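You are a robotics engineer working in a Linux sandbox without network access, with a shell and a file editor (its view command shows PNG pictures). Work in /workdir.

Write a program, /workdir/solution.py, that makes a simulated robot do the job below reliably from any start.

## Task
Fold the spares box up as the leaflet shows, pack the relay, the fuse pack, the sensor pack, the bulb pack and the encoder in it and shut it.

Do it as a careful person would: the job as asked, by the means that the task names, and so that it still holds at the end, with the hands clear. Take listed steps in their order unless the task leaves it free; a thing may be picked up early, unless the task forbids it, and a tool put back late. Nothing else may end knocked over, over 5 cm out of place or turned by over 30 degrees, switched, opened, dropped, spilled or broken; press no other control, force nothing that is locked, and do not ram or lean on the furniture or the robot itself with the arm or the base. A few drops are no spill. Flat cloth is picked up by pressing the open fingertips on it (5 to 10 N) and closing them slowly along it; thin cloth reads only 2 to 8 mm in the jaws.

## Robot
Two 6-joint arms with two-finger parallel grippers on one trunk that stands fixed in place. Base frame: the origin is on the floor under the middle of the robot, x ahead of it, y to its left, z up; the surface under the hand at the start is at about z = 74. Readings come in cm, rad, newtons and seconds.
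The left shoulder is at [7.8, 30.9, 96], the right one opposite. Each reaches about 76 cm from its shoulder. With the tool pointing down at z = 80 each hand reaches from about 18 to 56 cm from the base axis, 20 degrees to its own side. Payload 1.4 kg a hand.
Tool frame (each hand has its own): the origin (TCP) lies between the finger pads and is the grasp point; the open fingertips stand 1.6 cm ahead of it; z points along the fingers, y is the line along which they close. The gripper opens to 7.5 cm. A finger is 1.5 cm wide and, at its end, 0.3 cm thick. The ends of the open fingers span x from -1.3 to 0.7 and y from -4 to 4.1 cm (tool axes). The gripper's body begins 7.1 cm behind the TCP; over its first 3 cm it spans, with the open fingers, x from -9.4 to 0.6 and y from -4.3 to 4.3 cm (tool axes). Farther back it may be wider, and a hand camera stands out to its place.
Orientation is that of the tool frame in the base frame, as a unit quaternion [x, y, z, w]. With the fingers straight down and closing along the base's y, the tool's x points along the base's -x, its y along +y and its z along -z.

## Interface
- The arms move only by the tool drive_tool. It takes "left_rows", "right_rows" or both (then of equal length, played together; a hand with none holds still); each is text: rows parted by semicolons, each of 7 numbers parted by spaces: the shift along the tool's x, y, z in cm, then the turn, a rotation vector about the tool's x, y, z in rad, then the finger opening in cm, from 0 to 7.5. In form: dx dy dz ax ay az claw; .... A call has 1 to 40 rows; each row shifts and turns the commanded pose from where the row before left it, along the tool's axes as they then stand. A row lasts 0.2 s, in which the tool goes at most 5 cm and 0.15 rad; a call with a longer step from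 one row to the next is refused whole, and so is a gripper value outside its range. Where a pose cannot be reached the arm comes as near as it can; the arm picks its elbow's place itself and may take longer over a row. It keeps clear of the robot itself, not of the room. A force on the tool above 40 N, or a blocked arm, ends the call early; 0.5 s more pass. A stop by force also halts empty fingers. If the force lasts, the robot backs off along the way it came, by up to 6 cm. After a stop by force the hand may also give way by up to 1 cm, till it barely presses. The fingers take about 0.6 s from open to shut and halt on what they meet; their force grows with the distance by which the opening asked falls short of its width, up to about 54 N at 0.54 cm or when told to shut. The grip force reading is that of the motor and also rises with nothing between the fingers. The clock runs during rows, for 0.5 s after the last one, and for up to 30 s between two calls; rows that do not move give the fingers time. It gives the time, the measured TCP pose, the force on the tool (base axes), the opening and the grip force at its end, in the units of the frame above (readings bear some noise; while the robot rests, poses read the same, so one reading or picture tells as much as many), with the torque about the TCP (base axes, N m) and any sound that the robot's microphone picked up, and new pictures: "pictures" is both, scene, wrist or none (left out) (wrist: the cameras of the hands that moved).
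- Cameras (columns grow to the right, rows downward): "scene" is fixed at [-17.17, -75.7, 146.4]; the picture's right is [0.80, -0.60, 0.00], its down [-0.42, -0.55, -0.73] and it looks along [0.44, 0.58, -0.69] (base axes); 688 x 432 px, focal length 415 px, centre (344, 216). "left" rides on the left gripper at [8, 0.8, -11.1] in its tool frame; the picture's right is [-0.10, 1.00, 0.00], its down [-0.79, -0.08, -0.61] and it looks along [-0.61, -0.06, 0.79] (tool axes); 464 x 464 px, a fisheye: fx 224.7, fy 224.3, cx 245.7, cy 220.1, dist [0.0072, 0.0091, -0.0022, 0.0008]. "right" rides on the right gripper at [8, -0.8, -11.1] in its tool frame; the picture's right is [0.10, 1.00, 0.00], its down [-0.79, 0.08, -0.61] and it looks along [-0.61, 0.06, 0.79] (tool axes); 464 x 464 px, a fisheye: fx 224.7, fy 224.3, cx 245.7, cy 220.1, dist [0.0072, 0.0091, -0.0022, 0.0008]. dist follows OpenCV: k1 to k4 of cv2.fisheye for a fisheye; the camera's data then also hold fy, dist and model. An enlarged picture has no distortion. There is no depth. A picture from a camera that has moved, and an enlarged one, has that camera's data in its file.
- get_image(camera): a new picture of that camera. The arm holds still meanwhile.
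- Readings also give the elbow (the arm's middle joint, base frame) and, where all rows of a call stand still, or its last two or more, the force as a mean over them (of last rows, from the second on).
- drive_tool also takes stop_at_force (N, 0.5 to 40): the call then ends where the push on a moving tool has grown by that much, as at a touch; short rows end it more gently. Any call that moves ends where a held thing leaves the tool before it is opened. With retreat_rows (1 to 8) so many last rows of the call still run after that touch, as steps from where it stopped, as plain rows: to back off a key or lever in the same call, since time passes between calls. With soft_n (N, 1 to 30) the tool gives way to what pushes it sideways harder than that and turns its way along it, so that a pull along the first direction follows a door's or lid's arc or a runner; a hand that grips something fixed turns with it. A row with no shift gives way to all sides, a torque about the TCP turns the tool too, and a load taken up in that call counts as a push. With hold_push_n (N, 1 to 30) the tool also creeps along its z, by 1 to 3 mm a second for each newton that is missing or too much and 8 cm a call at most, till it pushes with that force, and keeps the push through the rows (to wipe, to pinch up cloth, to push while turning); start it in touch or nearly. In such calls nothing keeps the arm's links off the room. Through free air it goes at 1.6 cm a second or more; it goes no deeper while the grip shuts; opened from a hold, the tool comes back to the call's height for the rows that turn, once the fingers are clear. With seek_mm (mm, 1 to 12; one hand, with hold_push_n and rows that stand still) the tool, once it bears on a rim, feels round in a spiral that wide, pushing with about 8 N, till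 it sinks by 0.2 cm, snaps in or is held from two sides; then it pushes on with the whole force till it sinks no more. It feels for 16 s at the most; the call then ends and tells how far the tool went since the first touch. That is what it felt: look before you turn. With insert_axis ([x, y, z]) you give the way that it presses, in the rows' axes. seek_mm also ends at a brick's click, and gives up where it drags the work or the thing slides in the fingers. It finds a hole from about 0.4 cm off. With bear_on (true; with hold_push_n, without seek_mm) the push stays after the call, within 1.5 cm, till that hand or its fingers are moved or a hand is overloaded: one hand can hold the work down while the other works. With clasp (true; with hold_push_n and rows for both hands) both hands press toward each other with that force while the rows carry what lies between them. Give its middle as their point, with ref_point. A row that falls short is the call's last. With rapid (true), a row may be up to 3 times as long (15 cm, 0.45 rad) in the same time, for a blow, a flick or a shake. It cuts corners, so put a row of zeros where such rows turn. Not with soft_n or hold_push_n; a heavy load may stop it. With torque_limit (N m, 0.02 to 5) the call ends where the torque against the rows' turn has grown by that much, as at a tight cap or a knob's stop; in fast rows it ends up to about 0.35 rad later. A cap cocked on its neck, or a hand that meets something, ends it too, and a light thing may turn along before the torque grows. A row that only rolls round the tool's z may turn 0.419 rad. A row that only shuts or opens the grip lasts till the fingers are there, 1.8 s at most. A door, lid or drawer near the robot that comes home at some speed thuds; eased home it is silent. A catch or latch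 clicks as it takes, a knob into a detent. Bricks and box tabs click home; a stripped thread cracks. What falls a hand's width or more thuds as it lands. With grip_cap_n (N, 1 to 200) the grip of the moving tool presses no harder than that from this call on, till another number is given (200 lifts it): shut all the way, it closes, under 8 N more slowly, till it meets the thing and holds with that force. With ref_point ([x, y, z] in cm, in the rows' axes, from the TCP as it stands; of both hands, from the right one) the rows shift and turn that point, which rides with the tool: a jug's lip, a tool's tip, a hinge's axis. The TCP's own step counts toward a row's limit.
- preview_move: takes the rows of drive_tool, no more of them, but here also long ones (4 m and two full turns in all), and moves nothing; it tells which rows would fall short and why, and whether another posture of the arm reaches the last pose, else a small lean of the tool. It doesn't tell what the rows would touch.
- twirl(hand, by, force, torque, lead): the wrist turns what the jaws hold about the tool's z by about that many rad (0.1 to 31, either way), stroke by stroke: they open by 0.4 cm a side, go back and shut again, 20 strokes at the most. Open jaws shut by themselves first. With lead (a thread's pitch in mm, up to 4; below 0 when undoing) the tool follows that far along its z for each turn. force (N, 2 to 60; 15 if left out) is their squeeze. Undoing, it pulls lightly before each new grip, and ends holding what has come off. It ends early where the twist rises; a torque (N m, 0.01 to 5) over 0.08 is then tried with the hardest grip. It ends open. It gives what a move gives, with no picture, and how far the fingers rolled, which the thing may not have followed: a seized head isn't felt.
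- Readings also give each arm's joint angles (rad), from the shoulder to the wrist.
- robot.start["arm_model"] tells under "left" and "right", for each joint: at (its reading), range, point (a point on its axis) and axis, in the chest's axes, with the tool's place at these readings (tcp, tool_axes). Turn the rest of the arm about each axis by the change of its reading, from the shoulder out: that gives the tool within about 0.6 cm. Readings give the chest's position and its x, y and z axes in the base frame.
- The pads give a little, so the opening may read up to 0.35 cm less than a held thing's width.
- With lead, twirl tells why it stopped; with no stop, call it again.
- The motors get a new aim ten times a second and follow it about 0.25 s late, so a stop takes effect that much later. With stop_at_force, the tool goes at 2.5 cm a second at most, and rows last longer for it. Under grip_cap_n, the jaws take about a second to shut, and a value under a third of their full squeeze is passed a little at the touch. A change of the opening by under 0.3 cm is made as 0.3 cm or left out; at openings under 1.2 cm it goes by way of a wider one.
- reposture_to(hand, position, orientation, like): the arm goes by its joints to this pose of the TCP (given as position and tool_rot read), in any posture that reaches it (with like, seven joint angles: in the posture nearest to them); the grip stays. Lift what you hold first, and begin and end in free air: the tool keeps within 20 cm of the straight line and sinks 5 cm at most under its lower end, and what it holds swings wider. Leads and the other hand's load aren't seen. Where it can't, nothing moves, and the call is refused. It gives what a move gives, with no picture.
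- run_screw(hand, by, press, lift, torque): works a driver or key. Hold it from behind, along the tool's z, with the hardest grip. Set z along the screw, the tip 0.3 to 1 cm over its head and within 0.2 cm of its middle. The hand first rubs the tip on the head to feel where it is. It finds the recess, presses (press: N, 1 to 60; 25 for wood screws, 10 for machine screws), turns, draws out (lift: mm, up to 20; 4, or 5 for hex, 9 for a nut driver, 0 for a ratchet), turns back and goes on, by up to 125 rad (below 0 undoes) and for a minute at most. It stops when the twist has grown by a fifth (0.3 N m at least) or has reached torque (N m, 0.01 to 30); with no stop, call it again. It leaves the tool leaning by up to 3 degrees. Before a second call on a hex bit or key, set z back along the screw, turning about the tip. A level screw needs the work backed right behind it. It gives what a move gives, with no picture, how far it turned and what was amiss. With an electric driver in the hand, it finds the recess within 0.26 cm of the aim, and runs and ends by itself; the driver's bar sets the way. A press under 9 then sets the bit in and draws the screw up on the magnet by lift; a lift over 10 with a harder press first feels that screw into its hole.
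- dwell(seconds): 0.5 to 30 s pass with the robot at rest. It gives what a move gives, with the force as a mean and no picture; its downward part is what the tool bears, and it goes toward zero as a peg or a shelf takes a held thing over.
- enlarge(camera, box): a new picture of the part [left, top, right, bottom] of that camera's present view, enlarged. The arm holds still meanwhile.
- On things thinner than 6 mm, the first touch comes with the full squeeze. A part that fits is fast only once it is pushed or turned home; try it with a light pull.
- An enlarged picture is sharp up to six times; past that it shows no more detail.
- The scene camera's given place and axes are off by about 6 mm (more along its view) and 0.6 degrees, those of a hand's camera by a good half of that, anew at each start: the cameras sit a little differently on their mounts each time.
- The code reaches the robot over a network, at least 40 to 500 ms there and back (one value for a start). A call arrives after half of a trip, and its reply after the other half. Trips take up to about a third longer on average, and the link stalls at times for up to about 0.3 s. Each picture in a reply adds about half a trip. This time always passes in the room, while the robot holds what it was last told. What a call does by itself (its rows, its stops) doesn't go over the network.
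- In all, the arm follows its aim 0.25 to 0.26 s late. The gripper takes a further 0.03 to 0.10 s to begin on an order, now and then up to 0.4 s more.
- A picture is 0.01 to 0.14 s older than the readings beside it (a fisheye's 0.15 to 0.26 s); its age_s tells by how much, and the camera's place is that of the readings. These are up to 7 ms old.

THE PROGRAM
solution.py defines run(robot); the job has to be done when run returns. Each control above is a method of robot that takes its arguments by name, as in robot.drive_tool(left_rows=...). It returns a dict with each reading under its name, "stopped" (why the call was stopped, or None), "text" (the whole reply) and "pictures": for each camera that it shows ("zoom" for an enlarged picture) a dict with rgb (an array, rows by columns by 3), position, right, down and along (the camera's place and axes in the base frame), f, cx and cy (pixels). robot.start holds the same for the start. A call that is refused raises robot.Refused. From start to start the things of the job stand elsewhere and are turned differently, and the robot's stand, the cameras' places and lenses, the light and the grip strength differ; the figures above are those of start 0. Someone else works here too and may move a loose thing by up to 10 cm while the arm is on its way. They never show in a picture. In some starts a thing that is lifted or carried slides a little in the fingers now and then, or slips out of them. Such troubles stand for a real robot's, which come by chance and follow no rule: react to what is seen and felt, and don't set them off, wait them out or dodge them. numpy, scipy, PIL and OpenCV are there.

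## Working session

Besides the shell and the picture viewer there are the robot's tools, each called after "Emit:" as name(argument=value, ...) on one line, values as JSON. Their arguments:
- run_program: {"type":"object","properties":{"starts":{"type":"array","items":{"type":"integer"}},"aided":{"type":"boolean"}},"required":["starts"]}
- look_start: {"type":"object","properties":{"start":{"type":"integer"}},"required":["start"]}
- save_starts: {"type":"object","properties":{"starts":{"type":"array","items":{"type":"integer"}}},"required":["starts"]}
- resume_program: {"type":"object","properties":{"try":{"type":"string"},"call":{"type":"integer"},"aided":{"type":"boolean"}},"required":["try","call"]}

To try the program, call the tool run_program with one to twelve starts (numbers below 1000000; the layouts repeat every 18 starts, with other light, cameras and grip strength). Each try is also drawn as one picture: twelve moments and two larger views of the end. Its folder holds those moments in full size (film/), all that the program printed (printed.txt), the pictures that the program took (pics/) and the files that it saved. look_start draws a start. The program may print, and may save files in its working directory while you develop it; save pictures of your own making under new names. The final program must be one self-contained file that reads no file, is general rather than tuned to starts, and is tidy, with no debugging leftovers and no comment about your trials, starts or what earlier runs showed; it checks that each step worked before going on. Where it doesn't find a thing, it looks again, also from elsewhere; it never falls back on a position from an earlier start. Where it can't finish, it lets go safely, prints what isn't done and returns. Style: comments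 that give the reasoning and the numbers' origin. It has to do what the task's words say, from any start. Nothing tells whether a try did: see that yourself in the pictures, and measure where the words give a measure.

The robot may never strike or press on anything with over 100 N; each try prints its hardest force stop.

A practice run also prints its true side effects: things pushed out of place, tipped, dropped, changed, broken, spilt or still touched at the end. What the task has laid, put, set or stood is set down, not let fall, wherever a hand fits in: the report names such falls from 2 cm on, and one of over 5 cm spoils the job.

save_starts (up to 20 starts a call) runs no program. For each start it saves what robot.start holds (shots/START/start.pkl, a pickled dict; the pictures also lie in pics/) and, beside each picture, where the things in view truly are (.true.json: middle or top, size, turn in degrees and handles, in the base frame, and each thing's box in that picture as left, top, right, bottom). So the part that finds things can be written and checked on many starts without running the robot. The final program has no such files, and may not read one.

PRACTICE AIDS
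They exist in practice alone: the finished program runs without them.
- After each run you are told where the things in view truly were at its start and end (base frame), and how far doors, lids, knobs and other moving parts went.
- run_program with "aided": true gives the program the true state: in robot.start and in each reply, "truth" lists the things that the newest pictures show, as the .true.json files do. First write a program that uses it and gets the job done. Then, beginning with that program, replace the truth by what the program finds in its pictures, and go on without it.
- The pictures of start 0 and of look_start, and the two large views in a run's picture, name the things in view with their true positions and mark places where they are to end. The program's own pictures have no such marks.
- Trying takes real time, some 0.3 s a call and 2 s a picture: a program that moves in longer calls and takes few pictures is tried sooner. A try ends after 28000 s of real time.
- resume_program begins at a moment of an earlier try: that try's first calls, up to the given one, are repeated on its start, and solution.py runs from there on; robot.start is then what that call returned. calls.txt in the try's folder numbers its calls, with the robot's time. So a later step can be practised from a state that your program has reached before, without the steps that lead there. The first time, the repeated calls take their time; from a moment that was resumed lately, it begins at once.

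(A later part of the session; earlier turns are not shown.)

```bash
cd /workdir && sed -n 1,330p src/j_job.py
```

```text
# ---------------------------------------------------------------------------------------------------- the job
# A crease that has been bent to some angle springs back to 55 % of what that angle exceeds 14 degrees by, or to 64 %
# if it was held there this long (s). So a wall has to go to about 150 degrees to stand upright by itself.
SETTING = 10
EARS = ["left back ear", "right back ear", "left front ear", "right front ear"]


class Job:
    def __init__(self, robot):
        self.hands = Hands(robot)
        self.planner = Planner(self.hands)
        self.packed = {}                   # the items in the box, by name, with their poses in its frame
        self.tried = None                  # the key of the way that was chosen last

    @property
    def box(self):
        return self.hands.box

    def until(self, done, step, review, tries=6):
        """Repeats a step till it is done. When it fails, the hands draw back, `review` looks how things stand, and the
        way that failed counts as dearer from then on."""
        while not done():
            try:
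                step()
            except Failed as failure:
                print("   FAILED", failure)  # dbg
                tries -= 1
                if not tries:
                    raise
                self.planner.spurned[self.tried] += 1
                self.hands.withdraw()
                review()

    # ------------------------------------------------------------------------------------------------ looking
    def look(self, h, ranges={}, slack=1.5, rival=None):
        """Corrects the box's place, and the angles of the named creases within their ranges, from the hand's picture;
        or takes the angles of `rival`, if they fit better. Returns the view if the box's edges agree with the result."""
        view = self.hands.picture(h)
        for slack, least in ((slack, 25), (10, 50)):       # somebody may have moved the box by 10 cm
            box, free = search(view, self.box, slack, ranges), ",".join(ranges).split(",")
            if rival:
                other = search(view, self.box.bent(rival), slack, {})
                box, free = max((box, free), (other, []), key=lambda fit: view.agreement(fit[0], True))
            # Creases that were never touched are flat; the others, and the ears of a standing wall, may have given a little.
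            touched = abs(box.angles) + np.isin(NAMES, EARS) * box.angles[PARENT] > 1
            box, points, bad = refine(view, box, .1, np.where(np.isin(NAMES, free), 20, np.where(touched, 2, .01)))
            if points and len(points[0]) > least + bad:
                self.hands.box = box
                return view
        return None

    def inspect(self, ranges={}, rival=None, eye=(0, 2, 27)):
        """Looks at the box from a viewpoint near `eye`, and from others if that shows nothing for sure."""
        used = []
        for _ in range(3):
            h = self.hands.vantage(apply(self.box.base, [(x, y, 3) for x in (-11, 11) for y in (-11, 0, 14)]), apply(self.box.base, eye), used)
            view = h and self.look(h, ranges, 3, rival)
            if view:
                return self.notice(view)
            used += [self.hands.arm[h].camera(self.hands.joints(h))[:3, 3]] if h else []
            ranges = {**{n: (40, 93) for n in SIDES if 40 < self.box[n] and self.box["front"] < 80}, **ranges}
        raise Failed("the box can't be made out")

    def sight(self, views, item, reach=np.inf, least=1.3, anywhere=False):
        """Corrects the item's place if the views show it within `reach` of where it was. Only at first may it be among
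        what the map takes for things that have to stay."""
        room, others = self.hands.room, [other.T[:3, 3] for other in self.hands.loose if other is not item]
        others += [apply(self.box.base, other.T[:3, 3]) for other in self.packed.values()]
        T = find_item(views, item.name, lambda p: (norm(p - item.T[:3, 3]) < reach and lookup(room.inland, p) > -1 and
                                                   (anywhere or lookup(room.to_things, p) > 0) and all(norm(p - o) > 2.5 for o in others)), least)
        if T is not None:                  # of the headings that look alike, the one nearest to the old one is kept
            change = wrapped(2 * (heading(T) - heading(item.T))) / 2 * (item.name != "encoder")
            item.T = pose(turn(Z, heading(item.T) + change), T[:3, 3])
        return T is not None

    def notice(self, view):
        """Keeps track of loose items that happen to be in plain sight, since somebody may move them."""
        for item in self.hands.loose:
            before = item.T
            if norm(before[:3, 3] - view.T[:3, 3]) < 45 and self.sight([view], item, 12, 1.45):
                if norm(item.T[:3, 3] - before[:3, 3]) < 2 or np.isfinite(self.box.hit(view.T[:3, 3], unit(item.T[None, :3, 3] - view.T[:3, 3]))).any():
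                    item.T = before

    def seek(self, item, anywhere=False):
        """Looks for an item from over its last place, and then all over the table. Returns the views."""
        hands, last, views = self.hands, item.T[:3, 3], []
        places = GRID[10::36, 10::36].reshape(-1, 3)
        places = places[lookup(hands.room.inland, places) > 3]
        for place in [last, last, *places[np.argsort(norm(places - last))]]:
            h = hands.vantage(place + 7 * np.array([X, -X, Y, -Y]), place + 26 * Z, [view.T[:3, 3] for view in views])
            views += [hands.picture(h)] if h else []
            if h and self.sight(views[-1:], item, least=1.3 if anywhere or item.name == "encoder" else 1.1, anywhere=anywhere):
                return views
        raise Failed("the %s is not in sight" % item.name)

    def take_stock(self):
        hands = self.hands
        views = survey(hands)
        for name in SIZES:
            item = Item(name, pose(p=apply(self.box.base, -20 * Y)))
            if not self.sight(views, item, anywhere=True):
                views += self.seek(item, anywhere=True)
            hands.loose.append(item)
        hands.room = Room(views, self.box, hands.loose)

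    # ------------------------------------------------------------------------------------------------ getting there
    def plan(self, ways, holders=list):
        """A way for the step and one to hold the box for it. If there is no good one as things lie, the box is first
        drawn to a better place, and items that are in the way are carried off."""
        hands, planner = self.hands, self.planner
        for final in (False, False, False, True):
            choices = ways(), holders()
            here = planner.choose(*choices, self.box.base[None], litter=hands.litter())
            # A way with upright hands, well inside their reach, costs about 3, and so does such a holder.
            if final or here and here.cost < 4.5 + 3 * bool(here.holder):
                break
            bases, effort, grip = planner.places()
            there = planner.choose(*choices, bases, effort, allowed=lambda place: not place or grip(place))
            if not there or here and here.cost < there.cost + 1:
                break
            goal, drawer = bases[there.place], grip(there.place) if there.place else None
            print("  plan: here %s there %.1f" % (here and round(here.cost, 1), there.cost), there.way.key)  # dbg
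            self.clear([(w, goal) for w in (there.way, there.holder, drawer) if w] + [(drawer, self.box.base)] * bool(drawer),
                       planner.sweep(goal) if drawer else NOTHING)
            if drawer:
                self.draw(drawer, goal)
        if not here:
            raise Failed("the hands can't get to the box")
        self.tried = here.way.key
        print(here.way.key, here.holder and here.holder.key, "cost %.1f" % here.cost)  # dbg
        return here.way, here.holder

    def hover(self, way, base, claw=None, alone=False):
        """Takes the hand to the first pose of its way. Tells whether that was far."""
        hands, h = self.hands, way.hand
        goal, claw = hands.arm[h].solve(base @ way.poses[0]), way.openings[0] if claw is None else claw
        far = norm(goal - hands.joints(h))
        if far > .05 or abs(claw - hands.claw[h]) > .1:
            hands.travel(h, goal, claw, alone, **{} if hands.carrier else {"grip_cap_n": 200})
        return far > .45

    def approach(self, way, second=None):
        """Brings the hand over its work, and the other hand over the `second` way's, and makes sure by a look that
        the box is still where these ways fit."""
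        hands, ways = self.hands, [way, second] if second else [way]
        for again in (False, True):
            if not second:
                hands.park(OTHER[way.hand])
            far = [self.hover(w, self.box.base, alone=w is second) for w in ways]
            if again or not any(far):
                return
            before, view = self.box.base, self.look(way.hand) or second and self.look(second.hand)
            self.notice(view) if view else self.inspect()
            if any(np.isinf(self.planner.costs([w], self.box.base[None], 0)) or self.planner.gap(w, self.box.base, hands.litter()) < -.8 for w in ways):
                raise Failed("the box or an item has been moved")
            if view and norm(self.box.base[:3, 3] - before[:3, 3]) < 1.5:
                return

    def bear(self, h, T, point, force, aside=np.zeros(3)):
        """Sets the hand down on the card before it pushes: the aim for a push lies well to one side of the spot."""
        # The force is reckoned from the motors, so friction and a fast ramp can take it to the robot's limit of 40 N.
        for share in (1, .8, .65):
            push = np.outer([0, 0, .3, 1], aside) - np.outer([2, 2, .6 * force, force], share * Z)
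            if not self.hands.follow(h, [T] * 4, push=(push, point), step=1.2):
                return
        raise Failed("the %s hand can't bear on the card" % h)

    def grasp(self, way):
        """Comes down astride a wall and shuts on it."""
        self.hands.settle(way.hand, self.box.base @ way.poses[1])
        self.hands.follow(way.hand, self.box.base @ blend(way.poses[1], way.poses[2], [.3, .6, 1, 1]), [3.5, 2, 0, 0], still=2)
        if not .1 < self.hands.opening(way.hand) < (1.5 if way.name == "front" else .7):
            raise Failed("the %s is not between the fingers" % way.name)

    def let_go(self, way):
        self.hands.follow(way.hand, self.box.base @ way.poses[::-1], way.openings[::-1], step=3)

    def draw(self, way, goal):
        """Draws the box to `goal` by one of its walls, held 0.4 cm high so that the hand can't press it on the table."""
        hands, h, self.tried = self.hands, way.hand, way.key
        print("draw", way.key, goal[:2, 3], "%.0f" % heading(goal))  # dbg
        before = self.box.base
        self.approach(way)
        base = self.box.base
        if norm(base[:3, 3] - before[:3, 3]) > 2 or cdist(hands.litter()[:, :2], self.planner.sweep(goal)[len(FACE):, :2]).min(initial=9) < .3:
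            raise Failed("the box or an item has been moved")
        self.grasp(way)
        if not hands.follow(h, raised(blend(base, goal, np.linspace(0, 1, 7)) @ way.poses[2], .4), step=1.5):
            hands.settle(h, goal @ way.poses[2])
        hands.box = Box(hands.pose(h) @ inv(way.poses[2]), self.box.angles).flat()
        hands.follow(h, self.box.base @ way.poses[[2, 1, 0]], [1.5, 5, 5], step=2.5)
        self.look(h, slack=3) or self.inspect()

    def both(self, ways, holders):
        """Plans a step for two hands, brings them to their places, and holds the box down with one of them."""
        hands = self.hands
        way, holder = self.plan(ways, holders)
        if holder is None:
            self.approach(way)
            return way, holder
        self.approach(holder, way)
        if isinstance(holder, Hold):
            self.grasp(holder)
            self.bear(holder.hand, self.box.base @ holder.poses[2], TIP, holder.force)
        else:
            # On the narrow top of the front wall, a push toward the lid keeps the fingers from sliding off outward.
            high = holder.stands[0, 2] > 1
            hands.settle(holder.hand, self.box.base @ raised(holder.poses[1], 1), within=.15 if high else .4)
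            self.bear(holder.hand, self.box.base @ raised(holder.poses[1], -.2), holder.point, holder.force, 2.5 * high * self.box.base[:3, 1])
            print("     holder at", apply(inv(self.box.base) @ hands.pose(holder.hand), holder.point))  # dbg
        self.look(way.hand)
        return way, holder

    def shove(self, way, first, last, stride, most, tries=4):
        """Pushes along the way's path against a crease. The arm yields by about 1 cm for every 2 N, so it goes by
        strides, and after each the push is corrected, by `most` N at most, for what the fingertip is off. Returns the
        angle that the tip has got to."""
        hands, h, base = self.hands, way.hand, self.box.base
        tips = apply(base @ way.path, way.points)
        goal, reached, forward, aside = first, first, 0.0, np.zeros(3)
        for _ in range(3 * (last - first) // stride + tries):
            part = np.r_[goal + 3:min(reached + stride, last):3, max(goal, min(reached + stride, last))]
            goal, ahead = part[-1], rotate(base, way.ahead[part])
            push = rotate(base, way.pushes[part]) + forward * ahead + aside
            if hands.follow(h, base @ way.path[part], way.claws[part], (push, way.points[part]), step=1.5):
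                raise Failed("the %s hand was stopped at the %s" % (h, way.name))
            tip = apply(hands.pose(h), way.points[goal])
            reached = max(reached, norm(tips[:goal + 1] - tip).argmin())
            lag, off = (tips[goal] - tip) @ ahead[-1], tips[reached] - tip
            off -= off @ ahead[-1] * ahead[-1]
            forward, aside = np.clip(forward + 1.2 * lag, -5, most), np.clip(aside + off, -4, 4)
            print("    goal %.0f at %.0f lag %.1f off" % (way.angles[goal], way.angles[reached], lag), (tip - tips[goal]) @ base[:3, :3], "fw %.1f op %.1f g%.0f" % (forward, hands.opening(h), hands.now[h + "_gripper_force"]))  # dbg
            if goal == last and lag < .3:
                break
        return way.angles[reached]

    def push_up(self, way):
        """Gets a fingertip under a panel's raised edge and pushes till its wall stands."""
        h, base, rise = way.hand, self.box.base, np.r_[0:way.bent:3, way.bent]
        self.hands.settle(h, base @ raised(way.poses[1], .7), within=.25)
        self.hands.follow(h, base @ way.poses[1])
        if self.hands.follow(h, base @ way.path[rise], way.claws[rise], (rotate(base, way.pushes[rise]), TIP), step=1.5):
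            raise Failed("the %s hand was stopped at the %s wall" % (h, way.name))
        self.tell(way, "up")  # dbg

    # ------------------------------------------------------------------------------------------------ walls and ears
    def pin(self, way, tilt, opening, claw=None, force=Fold.force, on=-1, **options):
        """Tilts and closes the hand while its inner finger pins the card where it is. The push bears on the point
        `on`, from -1 at the inner finger to 1 at the outer one."""
        tilt, opening = np.broadcast_arrays(np.atleast_1d(tilt), opening)
        # With both tips down the push is shared; it passes to the inner one as the outer one rises.
        point = way.finger(opening, np.interp(tilt, [-2, 3], [-.6, -1]) + on + 1)
        return self.hands.follow(way.hand, self.box.base @ way.at(tilt, opening, -way.inset, -.4), opening if claw is None else claw,
                                 (-force * Z, point), step=1.2, **options)

    def lift(self, way):
        """A flap that lies too flat to get behind is taken up by friction: the outer pad presses on its edge with 12 N,
        and the hand tilts and closes so that the pad follows the edge's arc."""
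        hands, length, angle = self.hands, way.length, way.angle
        level, touch = -2 * (angle < 10), way.inset + length * cos(angle)
        self.pin(way, level, touch + .1, still=1)
        self.pin(way, level, touch, touch - 1, still=3, grip_cap_n=12)
        inset = np.clip(hands.opening(way.hand) + .1 - length * cos(angle), way.inset - .6, way.inset + .6)
        a = np.arange(angle + 4, 80, 4)
        x, z, up = length * cos(a) + inset, length * sin(a) - CARD / 2, length * sin(angle) - CARD / 2
        opening = np.sqrt(x * x + z * z - up * up)
        tilt = atan(z, x) - atan(up, opening)
        return self.pin(way, tilt[tilt < way.tilt], opening[tilt < way.tilt], opening[tilt < way.tilt] - .9, force=24)

    def hook(self, way, last):
        """The outer finger closes on a raised flap till it stands, then climbs its back and bends it over to `last`."""
        a, level = np.linspace(80, last, 10), np.arange(OPEN, way.inset + .9, -.5)
        r = np.interp(a, [80, 130], [1, min(way.length - 1.3, (way.inset * sin(way.tilt) - .1) / sin(140 - way.tilt))])
        x, z = r * cos(a) + CARD * sin(a) + way.inset, r * sin(a) - CARD * cos(a) - CARD / 2
        tilt, opening = np.minimum(np.r_[0 * level, atan(z, x)], way.tilt), np.r_[level, np.maximum(np.hypot(x, z), 1.3)]
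        return self.pin(way, tilt, opening, on=np.interp(np.r_[0 * level, a], [135, 165], [-1, -.55]), grip_cap_n=15, still=1)

    def fold(self, names, enough, last, stations=(-5, -2.5, 0, 2.5, 5), tilts=(49, 42, 35, 28)):
        """Folds flaps up, pass by pass, till each stays at `enough` degrees. One that falls short of that again and
        again is bent farther each time, and in the end may stay a little lower."""
        hands, short = self.hands, Counter()
        creases = {name: "top,inner" if name == "top" else name for name in names}
        todo = lambda: [n for n in names if self.box[creases[n]] < enough - 2 * min(max(short[n] - 1, 0), 3)]
        ranges = lambda name: {creases[name]: (0, 30 if name == "top" else 95)}

        def once():
            way, _ = self.plan(lambda: [way for n in todo() for way in combinations(
                Fold, self.box, name=[n], station=[s * (.6 if "wing" in n else 1) for s in stations], tilt=tilts, **Astride.CHOICES)])
            h, hooks = way.hand, way.angle >= way.HOOKS
            self.approach(way)
            hands.settle(h, self.box.base @ way.at(-2, OPEN, -way.inset, 1), within=.15)
            self.bear(h, self.box.base @ way.at(-2 * (way.angle < 10), OPEN, -way.inset, -.4), way.finger(OPEN, -.6), way.force)
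            stopped = self.hook(way, last + 4 * min(short[way.name], 2)) if hooks else self.lift(way)
            if stopped:
                hands.play(h, hands.aim[h], OPEN, still=2)
            else:
                hands.wait(SETTING if hooks or way.name == "top" else 3)
            # The hand opens with a light hold on the card, and draws back along its fingers.
            along = rotate(inv(self.box.base @ way.frame), hands.pose(h)[:3, 2])
            tilt = atan(along[0], -along[2])
            if not stopped:
                self.pin(way, tilt, np.linspace(hands.opening(h), OPEN, 4)[1:], force=10)
            away = [way.at(tilt, OPEN, -way.inset, .15) @ pose(p=-3 * Z), way.at(tilt / 2, OPEN, -way.inset, 7),
                    way.poses[-1] if hooks else way.at(-2, OPEN, -way.inset, 7)]
            hands.follow(h, self.box.base @ away, OPEN)
            self.look(h, ranges(way.name), 3) or self.inspect(ranges(way.name))
            short[way.name] += enough - 14 < way.angle
            if way.name in todo() and self.box[way.creases] < way.angle + 2:
                raise Failed("the %s does not stay up" % way.name)

        self.until(lambda: not todo(), once, lambda: self.inspect({k: v for n in todo() for k, v in ranges(n).items()}, eye=(0, 20 * ("flap" in names), 27)), 10)

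    def pins(self, spots, force):
        return combinations(Press, self.hands.arm, self.box.base, force, spot=spots, **Press.CHOICES)

    def fold_ears(self):
        hands, todo = self.hands, lambda: [n for n in EARS if self.box[n] < 73]
        # The box is pinned by its base, or by a panel that still lies flat.
        spots = [(x, y, CARD / 2) for x in (-4, 0, 4) for y in (-4, 0, 4)] + [(0, y, CARD / 2) for y in (-10.5, 10.5, 17)]

        def once():
            way, holder = self.both(lambda: combinations(Poke, self.box, name=todo(), hand=HANDS, facing=range(-150, 181, 30), share=[1, .66, .33, 0]),
                                    lambda: self.pins(spots, 18))
            h, base, back = way.hand, self.box.base, np.flatnonzero(way.angles >= 63)[::-3]
            hands.settle(h, base @ way.path[0])
            self.shove(way, 0, len(way.path) - 1, 12, 8)
            hands.wait(SETTING)
            hands.follow(h, base @ way.path[back], push=(rotate(base, way.pushes[back]) * np.linspace(.6, 0, len(back))[:, None], END), step=2)
```

```bash
cd /workdir && sed -n 331,660p src/j_job.py; cat src/k_main.py
```

```text
            hands.follow(h, base @ way.poses[-1])
            self.let_go(holder)
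            hands.box = self.box.bent({way.name: 82})
            self.inspect({way.name: (0, 95), NAMES[PARENT[NAMES.index(way.name)]]: (60, 93)})
            if way.name in todo():
                raise Failed("the %s does not stay in" % way.name)

        self.until(lambda: not todo(), once, lambda: self.inspect({n: (0, 95) for n in todo()}), 8)

    # ------------------------------------------------------------------------------------------------ the front
    def straighten(self, name):
        """A crease's friction holds a wall anywhere within some 7 degrees; after a pinch it stands at the upper end."""
        found = self.planner.choose(self.planner.grips([name]), [], self.box.base[None], litter=self.hands.litter())
        if found:
            self.approach(found.way)
            self.grasp(found.way)
            self.let_go(found.way)
            self.hands.box = self.box.bent({name: self.box[name] + 4})

    def rock(self, way):
        """The tabs meet the base 20 degrees early. Tilted outward, the inner pad draws the wall up and over; a light
        grip then slides to the wall's foot, and tilting back draws the tabs down into their slots."""
        hands, h, base = self.hands, way.hand, self.box.base
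        for tilt, height, down, grip in ((-8, 1.6, 0, 200), (-6, .8, 18, 10), (-6, .8, 14, 40), (10, .8, 14, 40), (0, .8, 0, 30)):
            hands.follow(h, base @ way.at(tilt, 0, -.34, height), 0, (3 * base[:3, 1] - down * Z, TIP), still=3, grip_cap_n=grip)
            self.tell(way, "squeeze %d %.1f %d %d" % (tilt, height, down, grip))  # dbg
            if hands.opening(h) < .3:
                raise Failed("the front wall is not between the fingers")
        hands.follow(h, hands.pose(h), 5, still=3)
        hands.follow(h, raised(hands.pose(h), 9), grip_cap_n=200)

    def roll(self):
        """The front ears stop the front wall at upright only if a side wall stands true, so the other hand grips one."""
        choices = (lambda: combinations(Roll, self.box, station=[-2, 0, 2], tilt=[-50, -42, -34], **Astride.CHOICES),
                   lambda: self.planner.grips(force=18.0))
        self.plan(*choices)
        for name in SIDES:
            if self.box[name] < 82:
                self.straighten(name)
        way, holder = self.both(*choices)
        self.hands.clicks = 0
        self.push_up(way)
        if self.shove(way, way.bent, len(way.path) - 7, 7, 12) < 145:
            raise Failed("the inner wall does not go down")
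        self.rock(way)
        self.let_go(holder)

    def seat(self):
        """Presses on the rolled wall's top till its tabs click home."""
        hands = self.hands
        way, _ = self.both(lambda: combinations(Seat, hand=HANDS, station=[-4, 0, 4], sign=[1, -1], lean=[-20, 0, 20]), list)
        hands.settle(way.hand, self.box.base @ raised(way.poses[1], 1), within=.2)
        for force in (8, 16, 24):
            if hands.clicks < 2:
                hands.follow(way.hand, [self.box.base @ raised(way.poses[1], -.3)] * 2, push=(-force * Z, TIP), step=1.2)
        self.let_go(way)

    def close_front(self):
        hands, presses = self.hands, []
        rolled = dict.fromkeys(FRONT[:3] + SIDES + EARS[2:], 90)
        review = lambda: self.inspect({"front": (0, 72), "top,inner": (0, 66)}, rolled, (0, -8, 26))

        def once():
            if self.box["front"] < 80:
                if self.box["front"] + self.box["top,inner"] < 12:
                    self.fold(["top"], 21, 0, (-2, 0, 2), (49, 42))
                self.roll()
            elif len(presses) % 3 == 2:
                way, _ = self.both(lambda: combinations(Hold, name=["front"], station=[-2, 0, 2], force=[18.0], **Astride.CHOICES), list)
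                presses.append(way)
                self.grasp(way)
                self.rock(way)
            else:
                presses.append(self.seat())
                self.planner.spurned[self.tried] += 1
            review()
            if self.box["front"] < 80:
                raise Failed("the front wall springs open")

        self.until(lambda: self.box["front"] >= 80 and (hands.clicks >= 2 or len(presses) > 6), once, review, 8)

    # ------------------------------------------------------------------------------------------------ the items
    def carry(self, item, way, turned, goal, boxed=False):
        """Takes the item up and sets it down at `goal`, which is a pose in the box's frame if `boxed`."""
        hands, h, self.tried = self.hands, way.hand, way.key
        print("carry", item.name, way.key, item.T[:2, 3], "->", goal[:2, 3])  # dbg
        before = item.T
        hands.park(OTHER[h])
        self.hover(way, before @ turned)
        if not self.sight([hands.picture(h)], item, 13, 1.1):
            self.seek(item)
            hands.park(OTHER[h])
        source = item.T @ turned
        print("   seen off by", (inv(before) @ item.T)[:2, 3], "%.0f" % heading(inv(before) @ item.T), hands.robot.item(item))  # dbg
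        if np.isinf(self.planner.costs([way], source[None], -3)) or self.planner.gap(way, source, hands.litter(item), self.box) < -.5:
            raise Failed("the %s has been moved" % item.name)
        if norm(hands.pose(h)[:3, 3] - (source @ way.poses[0])[:3, 3]) > 2.5:
            self.hover(way, source)
        hands.settle(h, source @ way.poses[1])
        hands.follow(h, source @ way.poses[2], push=(-Z, TIP), step=1.5)
        if apply(hands.pose(h), TIP)[2] > apply(source @ way.poses[2], TIP)[2] + 1:
            raise Failed("a finger has landed on the %s" % item.name)
        hands.play(h, hands.aim[h], 0, still=1, grip_cap_n=20)
        width = hands.opening(h)
        print("   width %.2f" % width, "tip", apply(inv(source) @ hands.pose(h), TIP))  # dbg
        hands.loose.remove(item)
        hands.carrier = h
        try:
            held = lambda: hands.opening(h) > 1.2
            if held():
                hands.follow(h, source @ way.poses[[1, 0]], step=2.5)
            if held():
                self.hover(way, self.box.base @ goal if boxed else goal, 0)
            if held() and boxed:
                self.look(h)
                goal = self.box.base @ goal
            if held():
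                hands.settle(h, goal @ way.poses[1], within=.3)
                hands.follow(h, raised(goal @ way.poses[2], -.1), push=(-2 * Z, TIP), step=1.5)
            if not held():
                raise Failed("the %s is not in the fingers" % item.name)
            if apply(hands.pose(h), TIP)[2] > apply(goal @ way.poses[2], TIP)[2] + 1.5:
                raise Failed("the %s has met something on its way down" % item.name)
            hands.play(h, hands.aim[h], hands.opening(h) + 1.1, still=2)
            hands.carrier = None
        finally:
            under = hands.pose(h) @ inv(way.poses[2])
            item.T = pose(turn(Z, heading(under)), [*under[:2, 3], TABLE])
            hands.loose.append(item)
        hands.follow(h, goal @ way.poses[[1, 0]], step=2.5)
        hands.play(h, hands.aim[h], OPEN, grip_cap_n=200)
        if not self.sight([hands.picture(h)], item, 4, 1.1):
            self.seek(item)
        print("   put off by", (inv(goal) @ item.T)[:2, 3], hands.robot.item(item))  # dbg

    def rake(self, item):
        hands = self.hands
        cloud = np.vstack([self.box.cloud(), hands.litter(item)])

        def free(way):
            path = apply(item.T, np.outer([.5, 1], way.shift))
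            return min(hands.room.gap(path).min(), cdist(path, cloud).min()) > item.size[0] / 2 + 1

        ways = list(filter(free, combinations(Rake, hands.arm, item, **Rake.CHOICES)))
        costs = self.planner.costs(ways, item.T[None], 2)[:, 0]
        way = next((ways[k] for k in np.argsort(costs) if costs[k] < np.inf and self.planner.gap(ways[k], item.T, hands.litter(item), self.box) > 0), None)
        if way is None:
            raise Failed("the %s is out of reach" % item.name)
        h, self.tried, before = way.hand, way.key, item.T
        print("rake", item.name, way.key, item.T[:2, 3])  # dbg
        hands.park(OTHER[h])
        self.hover(way, item.T)
        self.sight([hands.picture(h)], item, 13, 1.1)
        if norm(item.T[:3, 3] - before[:3, 3]) > 3:
            raise Failed("the %s has been moved" % item.name)
        before = item.T
        print("   ", hands.robot.item(item))  # dbg
        hands.settle(h, before @ raised(way.poses[1], 1.2))
        self.bear(h, before @ way.poses[1], way.point, way.force)
        hands.follow(h, before @ blend(way.poses[1], way.poses[2], [.25, .5, .75, 1]), push=(-way.force * Z, way.point), step=1)
        hands.follow(h, before @ way.poses[2:], step=2)
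        item.T = before @ pose(p=way.shift)
        self.sight([hands.picture(h)], item, 13, 1.1) or self.seek(item)
        print("   ", hands.robot.item(item))  # dbg
        if norm(item.T[:3, 3] - before[:3, 3]) < 2:
            raise Failed("the %s does not come along" % item.name)

    def clear(self, uses, ground):
        """Carries items off that lie on this ground, or in the way of the hands in these uses (way, place of the box)."""
        balls = [self.hands.arm[way.hand].balls(self.hands.arm[way.hand].solve(base @ way.poses), way.openings) for way, base in uses]
        centres = np.vstack([ground] + [c.reshape(-1, 3) for c, _ in balls])
        radii = np.concatenate([np.ones(len(ground))] + [np.tile(r, len(c)) for c, r in balls])
        zone = centres[centres[:, 2] - radii < TABLE + 4]
        todo = lambda: [item for item in self.hands.loose if (cdist(item.cloud(), centres) - radii).min() < 1]
        moving = []

        def once():
            for item in todo():
                goals, free = self.planner.spots(item, zone)
                found = self.planner.transfer(item, goals, np.maximum(18 - free, 0) / 4)
                if found:
                    moving.append(item)
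                    return self.carry(item, *found[:2], goals[found[2]])
            for item in todo():
                item.bother += 3
            raise Failed("the %s can't be got out of the way" % todo()[0].name)

        self.until(lambda: not todo() or len(moving) > 8, once, lambda: self.seek(moving[-1]) if moving else None, 3)

    def slots(self, item):
        """The free ones of six places in the box, as poses in its frame. Items lie lengthwise from its front to its
        back, clear of where the lid's flap (y below -6.2) and its wings come down."""
        poses = pose(turn(Z, [[90], [-90]]), [(x, y, CARD / 2) for x in (-5, 0, 5) for y in (item.size[0] / 2 - 5.7, 6.9 - item.size[0] / 2)]).reshape(-1, 4, 4)
        taken = np.vstack([other.cloud() for other in self.packed.values()] + [apply(inv(self.box.base), self.hands.litter(item))])
        return poses[[cdist(apply(T, item.points)[:, :2], taken[:, :2]).min(initial=9) > .8 for T in poses]]

    def inside(self, item):
        return (abs(apply(inv(self.box.base), item.cloud())[:, :2] - (0, .7)) < (9.3, 7.7)).all()

    def stow(self, item):
        item.T = inv(self.box.base) @ item.T
        self.hands.loose.remove(item)
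        self.packed[item.name] = item

    def pack(self):
        hands, planner, moving = self.hands, self.planner, []

        def once():
            moving.append(hands.loose[0])
            if len(moving) > 25:
                raise Failed("the %s does not get into the box" % moving[-1].name)
            for item in sorted(hands.loose, key=lambda item: -item.size[0]):
                slots = self.slots(item)
                found = planner.transfer(item, self.box.base @ slots, 0)
                if found:
                    moving[-1] = item
                    self.carry(item, *found[:2], slots[found[2]], True)
                    if not self.inside(item):
                        raise Failed("the %s does not lie in the box" % item.name)
                    return self.stow(item)
                if self.inside(item):          # it has slipped into the box, to where no grip fits
                    return self.stow(item)
            # No grip suits both an item and the box: the item goes by way of a place where one does, or is raked in.
            item = moving[-1]
            goals, _ = planner.spots(item)
            grips = planner.carries(item)
            grips = list(itertools.compress(grips, np.isfinite(planner.costs(grips, self.box.base @ self.slots(item), 12)).any(1)))
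            found = planner.transfer(item, goals, planner.costs(grips, goals).min(0, initial=np.inf))
            self.carry(item, *found[:2], goals[found[2]]) if found else self.rake(item)

        self.until(lambda: not hands.loose, once, lambda: (self.inspect(), self.seek(moving[-1])), 10)

    # ------------------------------------------------------------------------------------------------ the lid
    def edge(self):
        """Where the middle of the lid's front edge is, in the box's frame."""
        return apply(inv(self.box.base), self.box.point("lid", PIVOT[NAMES.index("flap")]))

    def raise_lid(self):
        """Leaves the lid's edge high enough for a finger to get under it, with the hand clear of the table."""
        hands, review = self.hands, lambda: self.inspect({"back": (0, 45)}, eye=(14, 10, 26))

        def once():
            way, holder = self.both(lambda: combinations(Raise, self.box, name=["flap", "right wing", "left wing"], station=[-2, 0, 2], **Astride.CHOICES),
                                    lambda: self.planner.grips(force=16.0, height=2.9, stations=(-4, -2)))
            h, base = way.hand, self.box.base
            self.grasp(way)
            self.shove(way, 0, len(way.path) - 1, 12, 8)
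            hands.wait(SETTING)
            hands.follow(h, base @ way.rest, step=1.5)
            here = hands.pose(h)
            hands.follow(h, [here, here, here @ pose(p=-7 * Z)], [3, 5, 5], step=2)
            hands.box = self.box.bent({"back": 22})
            self.let_go(holder)
            review()
            if self.edge()[2] < 4.8:
                raise Failed("the lid does not stay up")

        self.until(lambda: self.edge()[2] >= 4.8, once, review)

    def shutting(self):
        """The ways to shut the lid, and to hold the box for that by the top of its front wall."""
        ways = lambda: combinations(Shut, self.box, station=[-2.5, 0, 2.5], tilt=[-42, -34, -26], **Astride.CHOICES)
        return ways, lambda: self.pins([(x, -7.82, 4.85) for x in (-2.5, 0, 2.5)], 10) if ways()[0].shared else []

    def tuck(self, way):
        """The outer finger presses the lid down lightly while the inner one pushes the flap in, step by step, till
        the lid drops: then the flap is behind the front wall."""
        hands, h, base = self.hands, way.hand, self.box.base
        hands.follow(h, base @ [way.tuck(way.NEAR + 1, 6.6), way.tuck(way.NEAR + 2, 5.9)], [6.6, 5.9], step=1, still=1, grip_cap_n=8)
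        for opening, force in ((5.9, 1), (5.55, 3), (5.2, 4), (4.85, 5), (4.5, 5), (4.15, 5), (3.8, 6)):
            hands.follow(h, base @ way.tuck(way.LANDS, opening), opening, (-force * Z, way.finger(opening, 1)), step=1, still=1)
            self.tell(way, "tuck %.1f" % opening)  # dbg
            if apply(inv(base) @ hands.pose(h), way.finger(hands.opening(h), 1))[2] < way.tips[np.searchsorted(way.angles, way.LANDS), 2] - .3:
                break
        else:
            raise Failed("the lid's flap does not go in")
        opening = hands.opening(h) + 1.2
        hands.follow(h, base @ way.tuck(80, opening), opening, (-3 * Z, way.finger(opening, 1)), step=1)
        for lid, force in ((84, 2), (90, 2), (90, 6)):
            hands.follow(h, base @ way.path[np.searchsorted(way.angles, lid)], OPEN, (-force * Z, way.finger(OPEN, 1)), step=1, still=1)
            self.tell(way, "pressed %d" % force)  # dbg
        hands.wait(3)
        hands.follow(h, base @ [raised(way.path[-1], up) for up in (0, 2, 8)], step=1.5, grip_cap_n=200)

    def shut(self):
        hands, shut = self.hands, lambda: self.edge()[1] < -6 and self.edge()[2] < 5.9
        review = lambda: self.inspect({"back": (10, 92), "lid": (0, 92)}, {"back": 90, "lid": 90}, (15, -6, 24))

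        def once():
            way, holder = self.both(*self.shutting())
            h, (alone, near) = way.hand, np.searchsorted(way.angles, [way.ALONE, way.NEAR])
            if holder:
                self.push_up(way)
                self.shove(way, way.bent, alone, 12, 3)
                hands.box = self.box.bent({"back": 90, "lid": way.ALONE, EARS[0]: 90, EARS[1]: 90})
                self.let_go(holder)
                hands.follow(holder.hand, self.box.base @ holder.poses[0] @ pose(p=-6 * Z), step=3)
                hands.travel(holder.hand, PARKED[holder.hand], alone=True)
                self.look(h, {"lid": (35, 65)}, 2)
                self.shove(way, alone, near, 6, 3, tries=1)
                hands.box = self.box.bent({"lid": way.NEAR})
            for _ in range(2):
                self.look(h, {"lid": (55, 80)}, 1)
                hands.settle(h, self.box.base @ way.tuck(way.NEAR, OPEN), within=.2)
            self.tell(way, "tilted")  # dbg
            self.tuck(way)
            hands.box = self.box.bent({"back": 90, "lid": 90})
            review()
            if not shut():
                raise Failed("the lid does not stay shut")

        self.until(shut, once, review)

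    def steps(self):
        """The leaflet's steps in their order, with the packing before the last."""
        return [("finding the blank and the items", self.take_stock),
                ("folding the sides up", lambda: self.fold(SIDES, 80, 149)),
                # The front strip can be reached from inside only before the ears are in, and it takes a slight bend
                # for a finger to get under its edge later.
                ("easing the front strip's edge up", lambda: self.fold(["top"], 19, 0, (-2, 0, 2), (49, 42))),
                ("turning the ears in", self.fold_ears),
                ("raising the front wall and locking it over the ears", self.close_front),
                ("folding the lid's wings and flap up", lambda: self.fold(["right wing", "left wing", "flap"], 83, 156)),
                ("raising the lid", self.raise_lid),
                # With the box already where the lid can be shut, it need not be drawn about full.
                ("packing the items", lambda: (self.plan(*self.shutting()), self.pack())),
                ("shutting the lid", self.shut)]


def run(robot):
    job = Job(robot)
    steps = job.steps()
    try:
        while steps:
            steps[0][1]()
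            steps.pop(0)
    except Failed as failure:
        print("Not done: %s; %s." % (", ".join(name for name, _ in steps), failure))
    if not steps and job.hands.clicks < 2:
        print("Not sure: the front wall's tabs were not both heard to click home.")
    job.hands.retire()
```

```bash
cd /workdir && cat dev2/hooks.py dev2/x2.py tools/common.py tools/i2.py tools/t3.py tools/m.sh
```

```text
# ======================================================================== development hooks
import re, pickle, glob, os, time, traceback
np.set_printoptions(precision=2, suppress=True, linewidth=220)
import builtins
_LOG=open('log.txt','w',buffering=1)
def print(*a,**k): builtins.print(*a,**k,file=_LOG)
SHORT={'front wall':'front','wall top':'top','inner wall':'inner','back wall':'back','lid flap':'flap','left lid wing':'left wing','right lid wing':'right wing'}
ABBR=lambda n:n.replace('right ','R').replace('left ','L').replace('front ear','fe').replace('back ear','be')
class Spy:
    """counts the calls, keeps the truth"""
    def __init__(s, robot):
        s.ff=None; s._r=robot; s.start=robot.start; s.Refused=robot.Refused; s.n=0; s.truth={}; s.fresh={}; s.t=0; s.note(robot.start)
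    def note(s, r):
        s.t=r.get('time_s',s.t)
        if r.get('truth'):
            s.fresh={t['name']:t for t in r['truth']}; s.truth.update(s.fresh)
        for l in r.get('text','').split('\n'):
            if l and not re.match(r'(left_|right_|(left|right) joints allow|stops so far|time_s|chest|picture|truth|stopped)',l): print('   [%d] %s'%(s.n,l[:170]))
        for l in r.get('text','').split('\n'):
            if re.search('click|sound|thud|hear',l): print('   [%d] SOUND %s'%(s.n,l[:170]),[k for k in r if 'sound' in k])
        if r.get('stopped'): print('   [%d] STOP %s'%(s.n,r['stopped'][:170]),getattr(s,'ff',None),r.get('left_force'),r.get('right_force'))
        s.ff=(r.get('left_force'),r.get('right_force'))
    def __getattr__(s, k):
        f=getattr(s._r,k)
        def g(**kw):
            r=f(**kw); s.n+=1; s.note(r); return r
        return g
    def angles(s, fresh=True):
        return {SHORT.get(n[11:],n[11:]):t['now'] for n,t in (s.fresh if fresh else s.truth).items() if n.startswith('spares box ') and 'now' in t}
    def base(s):
        t=s.truth.get('spares box'); return t and (*t['centre'],t['yaw'],t['tilt'])
    def say(s, tag=''):
        print('  T[%d %.0fs] %s'%(s.n,s.t,tag), s.base(), ' '.join('%s=%.0f'%(ABBR(n),a) for n,a in s.angles().items() if abs(a)>.7))
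def save(job, tag):
    H=job if isinstance(job,Hands) else job.hands
    spy=H.robot; H.robot=None
    def plain(o):
        if isinstance(o,(Hands,Arm,Room,Box)) or type(o).__name__ in('Job','Item'): return ('#obj',type(o).__name__,plain(o.__dict__))
        if isinstance(o,View): return None
        if isinstance(o,dict): return {k:plain(v) for k,v in o.items() if k not in('pictures','truth')}
        if isinstance(o,list): return [plain(v) for v in o]
        return o
    pickle.dump((spy.n,spy.t,tag,H.now['left_joint angles'],H.now['right_joint angles'],spy.truth,plain(job)),open('ck_%d_%s.pkl'%(spy.n,tag.replace(' ','_')),'wb'))
    H.robot=spy; print('CK',spy.n,tag,'%.0fs'%spy.t)
def build(o):
    if isinstance(o,tuple) and len(o)==3 and isinstance(o[0],str) and o[0]=='#obj':
        x=object.__new__(globals()[o[1]]); x.__dict__.update(build(o[2])); return x
    if isinstance(o,dict): return {k:build(v) for k,v in o.items()}
    if isinstance(o,list): return [build(v) for v in o]
    return o
def restore(spy):
    st=spy.start; best=None
    for f in sorted(glob.glob('/workdir/runs/*/ck_*.pkl'),reverse=True)[:600]:
        c=pickle.load(open(f,'rb'))
        d=abs(c[1]-st['time_s'])*.01+norm(np.array(c[3])-st['left_joint angles'])+norm(np.array(c[4])-st['right_joint angles'])
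        if best is None or d<best[0]: best=(d,f,c)
    d,f,c=best; print('restored',f,'%.3f'%d)
    job=build(c[6]); H=job if isinstance(job,Hands) else job.hands
    H.__dict__.setdefault('adrift',set())
    H.robot=spy; H.now.update(st); spy.n=c[0]; spy.truth={**c[5],**spy.truth}
    return job,c[2]
def room_picture(r,box,name):
    im=np.zeros(GRID.shape,np.uint8);im[r.inland>0]=(160,90,60);im[r.things]=(0,200,0);im[r.to_tall==0]=(255,255,255)
    c=np.clip(np.round((box.cloud()[:,:2]-CORNER)/CELL).astype(int),0,[219,319]);im[c[:,0],c[:,1]]=(0,200,255)
    cv2.imwrite(name,im[::-1,::-1])
def _tell(s,way,tag):
    H=s.hands;h=way.hand;spy=H.robot;op=H.opening(h)
    M=inv(s.box.base@way.frame)@H.pose(h)
    print('     %s: in'%tag,apply(M,way.finger(op,-1)),'out',apply(M,way.finger(op,1)),'tilt %.1f op %.2f g%.0f'%(atan(M[0,2],-M[2,2]),op,H.now[h+'_gripper_force']),'F',np.round(H.now[h+'_force']).astype(int),end='')
    if spy.lastpic==spy.n: spy.say()
    else: print()
Job.tell=_tell
_note=Spy.note
def note(s,r):
    _note(s,r)
    if r.get('pictures'): s.lastpic=s.n
Spy.note=note
_look=Job.look
def look(s,h,ranges={},slack=1.0,**kw):
    before=s.box;spy=s.hands.robot;t0=time.process_time()
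    ok=_look(s,h,ranges,slack,**kw);H=s.hands;b=s.box;t=spy.angles(False)
    pickle.dump(dict(pic=dict(H.now['pictures'][h]),T=H.arm[h].camera(H.joints(h)),base=before.base,angles=before.angles,ranges=ranges,slack=slack,truth=t,fresh=spy.angles(),tbase=spy.base(),after=(b.base,b.angles)),open('look_%03d.pkl'%spy.n,'wb'))
    D=inv(before.base)@b.base
    print('  look[%d %.0fs]'%(spy.n,spy.t),h[0],'ok' if ok else 'BAD','d',D[:3,3],'%.1f'%heading(D),'at',b.base[:2,3].round(1),'%.0f'%heading(b.base),'true',spy.base(),' '.join('%s=%.0f/%s'%(ABBR(n),b[n],'%.0f'%t[n]+('' if n in spy.angles() else '?') if n in t else '?') for n in NAMES if abs(b[n])>1 or abs(t.get(n,0))>1),'cpu%.1f'%(time.process_time()-t0))
    if getattr(spy,'cheat',False): H.box=b.bent({n:a for n,a in spy.angles().items() if n in ranges})
    return ok
Job.look=look
def begin(robot):
    spy=Spy(robot)
    if robot.start['time_s']>0:
        job,tag=restore(spy)
        if isinstance(job,Hands):
            H=job;job=object.__new__(Job);job.hands=H
        return job,tag
    job=Job(spy);survey(job.hands);save(job,'survey');return job,'survey'

EARS=('left back ear','right back ear','left front ear','right front ear')
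def run(robot):
    job,tag=begin(robot);job.hands.robot.cheat=True
    try:
        if tag=='survey':
            job.hands.park('left')
            for name in ('right side','left side'): job.fold(name,82,149)
            save(job,'sides');tag='sides'
        if tag=='sides':
            for name in EARS:
                for k in range(2):
                    if job.box[name]<78: job.poke(name)
            save(job,'ears');tag='ears'
        if tag=='ears':
            for k in range(2):
                if job.box['front']<18: job.lift()
            save(job,'lifted');tag='lifted'
        if tag=='lifted':
            job.straighten('left side');job.straighten('right side');save(job,'straight');tag='straight'
        if tag=='straight':
            for k in range(3):
                if job.box['front']<80: job.roll()
            job.seat()
            save(job,'rolled');tag='rolled'
        if tag=='rolled':
            for name in ('right wing','left wing','flap'): job.fold(name,80,156)
            save(job,'wings');tag='wings'
        if tag=='wings':
            for k in range(2):
                if job.box['back']<14: job.raise_lid()
            save(job,'raised');tag='raised'
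        if tag=='raised':
            job.shut()
            save(job,'shut1')
            if job.box['lid']<80: job.shut(120)
    except Exception: print(traceback.format_exc()[-900:])
import sys,json,glob,pickle,time,numpy as np,cv2
np.set_printoptions(precision=2,suppress=True,linewidth=200)
def load_src(*names):
    g={}
    for n in names:
        f=glob.glob('/workdir/src/'+n+'*.py')[0]
        exec(compile(open(f).read(),f,'exec'),g)
    return g
def pic(path):
    d=json.load(open(path[:-4]+'.json'));d['rgb']=cv2.imread(path)[...,::-1].copy();return d
def sheet(ims,cols,path,scale=1):
    ims=[cv2.resize(i,None,fx=scale,fy=scale,interpolation=cv2.INTER_AREA) if scale!=1 else i for i in ims]
    h=max(i.shape[0] for i in ims);w=max(i.shape[1] for i in ims)
    W=np.zeros((h*((len(ims)+cols-1)//cols),w*cols,3),np.uint8)
    for k,i in enumerate(ims): W[k//cols*h:k//cols*h+i.shape[0],k%cols*w:k%cols*w+i.shape[1]]=i
    cv2.imwrite(path,W[...,::-1])
def truth0(s):
    T={}
    for c in ['scene','left','right']:
        for t in json.load(open(f'/workdir/shots/{s}/pics/000_{c}.true.json'))['things']: T.setdefault(t['name'],t)
    return T
def start(s): return pickle.load(open(f'/workdir/shots/{s}/start.pkl','rb'))
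from common import *
g=load_src('a','b','c','d','e');globals().update(g)
from multiprocessing import Pool
cv2.setNumThreads(1)
def views(run):
    d0=f'../runs/{run}/';s=int(run.split('start')[1]);st=start(s)
    c=pickle.load(open(glob.glob(d0+'ck_*_survey.pkl')[0],'rb'))[6];H=c[2]['hands'][2] if 'hands' in c[2] else c[2]
    arms={}
    for h in HANDS:
        a=object.__new__(Arm);a.__dict__.update(H['arm'][h][2]);arms[h]=a
    V=[]
    b=[arms[h].balls(arms[h].joints(st[h+'_joint angles']),OPEN) for h in HANDS]
    V.append(View(st['pictures']['scene'],camera_pose(st['pictures']['scene']),np.vstack([x[0] for x in b]),np.concatenate([x[1] for x in b])+2.5))
    for f in sorted(glob.glob(d0+'pics/*.png'))[3:19]:
        p=pic(f);a=arms[f.split('_')[-1][:-4]];cal=a.cal;a.cal=0*cal;q=a.solve(camera_pose(p)@inv(a.mount));a.cal=cal
        c,r=a.balls(q,OPEN);V.append(View(p,a.camera(q),c,r+.5))
    return V,Box(H['box'][2]['base']),s,arms
def one(run):
    V,blank,s,_=views(run);T=truth0(s);room=Room(V,blank);items=[];out=run;t0=time.time()
    for n in SIZES:
        P=find_item(V,n,room,items)
        if P is not None: items.append(Item(n,P))
        off=blank.base[:2,3]-T['spares box']['centre'][:2]
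        out+=' | '+n[:3]+(' none' if P is None else ' %s ?'%P[:2,3].round() if n not in T else ' %.1f %.0f'%(norm(P[:2,3]-off-T[n]['centre'][:2]),(heading(P)-T[n]['yaw']+90)%180-90))
        if n in T and abs(np.array(T[n]['size'])-SIZES[n]).max()>.05: out+='SIZE'
    room=Room(V,blank,items)
    im=np.zeros(GRID.shape,np.uint8);im[room.inland>0]=(60,90,160);im[room.things]=(0,200,0);im[room.to_tall==0]=(255,255,255)
    for P,col in [(blank.cloud(),(255,200,0))]+[(i.cloud(),(255,0,0)) for i in items]:
        c=np.clip(np.round((P[:,:2]-CORNER)/CELL).astype(int),0,[219,319]);im[c[:,0],c[:,1]]=col
    return out+' %.1fs'%(time.time()-t0),im[::-1,::-1][:180,20:260]
RUNS=['045_start%d'%s for s in (0,1,2,4,6,9,11,14)]+['036_start%d'%s for s in (3,5,8,17)]
if __name__=='__main__':
    R=Pool(2).map(one,RUNS)
    for r in R: print(r[0])
    sheet([r[1] for r in R],4,'../pics/a.png',2)
from common import *
import os;os.chdir('/tmp')
exec(open('/workdir/solution.py').read());print=builtins.print
class Done(Exception): pass
for s in sys.argv[1:]:
    c=pickle.load(open(glob.glob(f'/workdir/runs/{s}/ck_*_survey.pkl')[0],'rb'));H=build(c[6])
    if isinstance(H,Hands): job=object.__new__(Job);job.hands=H
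    else: job=H;H=job.hands
    print('=====',s,H.box.base[:2,3],'%.0f'%heading(H.box.base))
    def draw(way,goal): print('  draw',way.name,way.hand,way.station,way.sign,way.lean,goal[:2,3]-H.box.base[:2,3],'%.0f'%wrapped(heading(goal)-heading(H.box.base)));H.box=Box(goal,H.box.angles)
    def once(way,last): H.box=H.box.bent({way.name:84})
    def travel(h,q,*a,**k): raise Done
    job.draw=draw;job.fold_once=once;H.travel=travel
    def step(f,after,*a):
        t0=time.time()
        try: f(*a)
        except Done: pass
        except Failed as e: print('  FAILED',e)
        H.box=H.box.bent(after)
        if time.time()-t0>4: print('     %.1f s'%(time.time()-t0))
    for name in ('right side','left side','right side'): step(job.fold,{},name,70,149)
    for name in EARS: step(job.poke,{name:80},name)
    step(job.lift,{'front':22})
    step(job.straighten,{},'left side');step(job.roll,{n: 90 for n in ("front", "top", "inner", "right side", "left side", "right front ear", "left front ear")})
    for name in ('right wing','left wing','flap'): step(job.fold,{},name,70,156);print('' if H.box[name]>70 else 'NO '+name,end='')
    step(job.raise_lid,{'back':20})
    step(job.shut,{})
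#!/bin/bash
# m.sh RUN [from-pattern] [names to drop]
sed -n "/${2:-.}/,\$p" /workdir/runs/$1/log.txt | sed -E "s/ at \[[^)]*\)//; s/\([0-9., -]*\)//; s/(${3:-zzz})=[-0-9/?]*//g; s/; the commanded pose.*//; s/ \(the readings are.*//; s/stopped in //; s/cpu0\.[0-9]//; s/ +/ /g" | grep -v -E "SOUND|\^\^|^ File |^Traceback" | cut -c1-220
```

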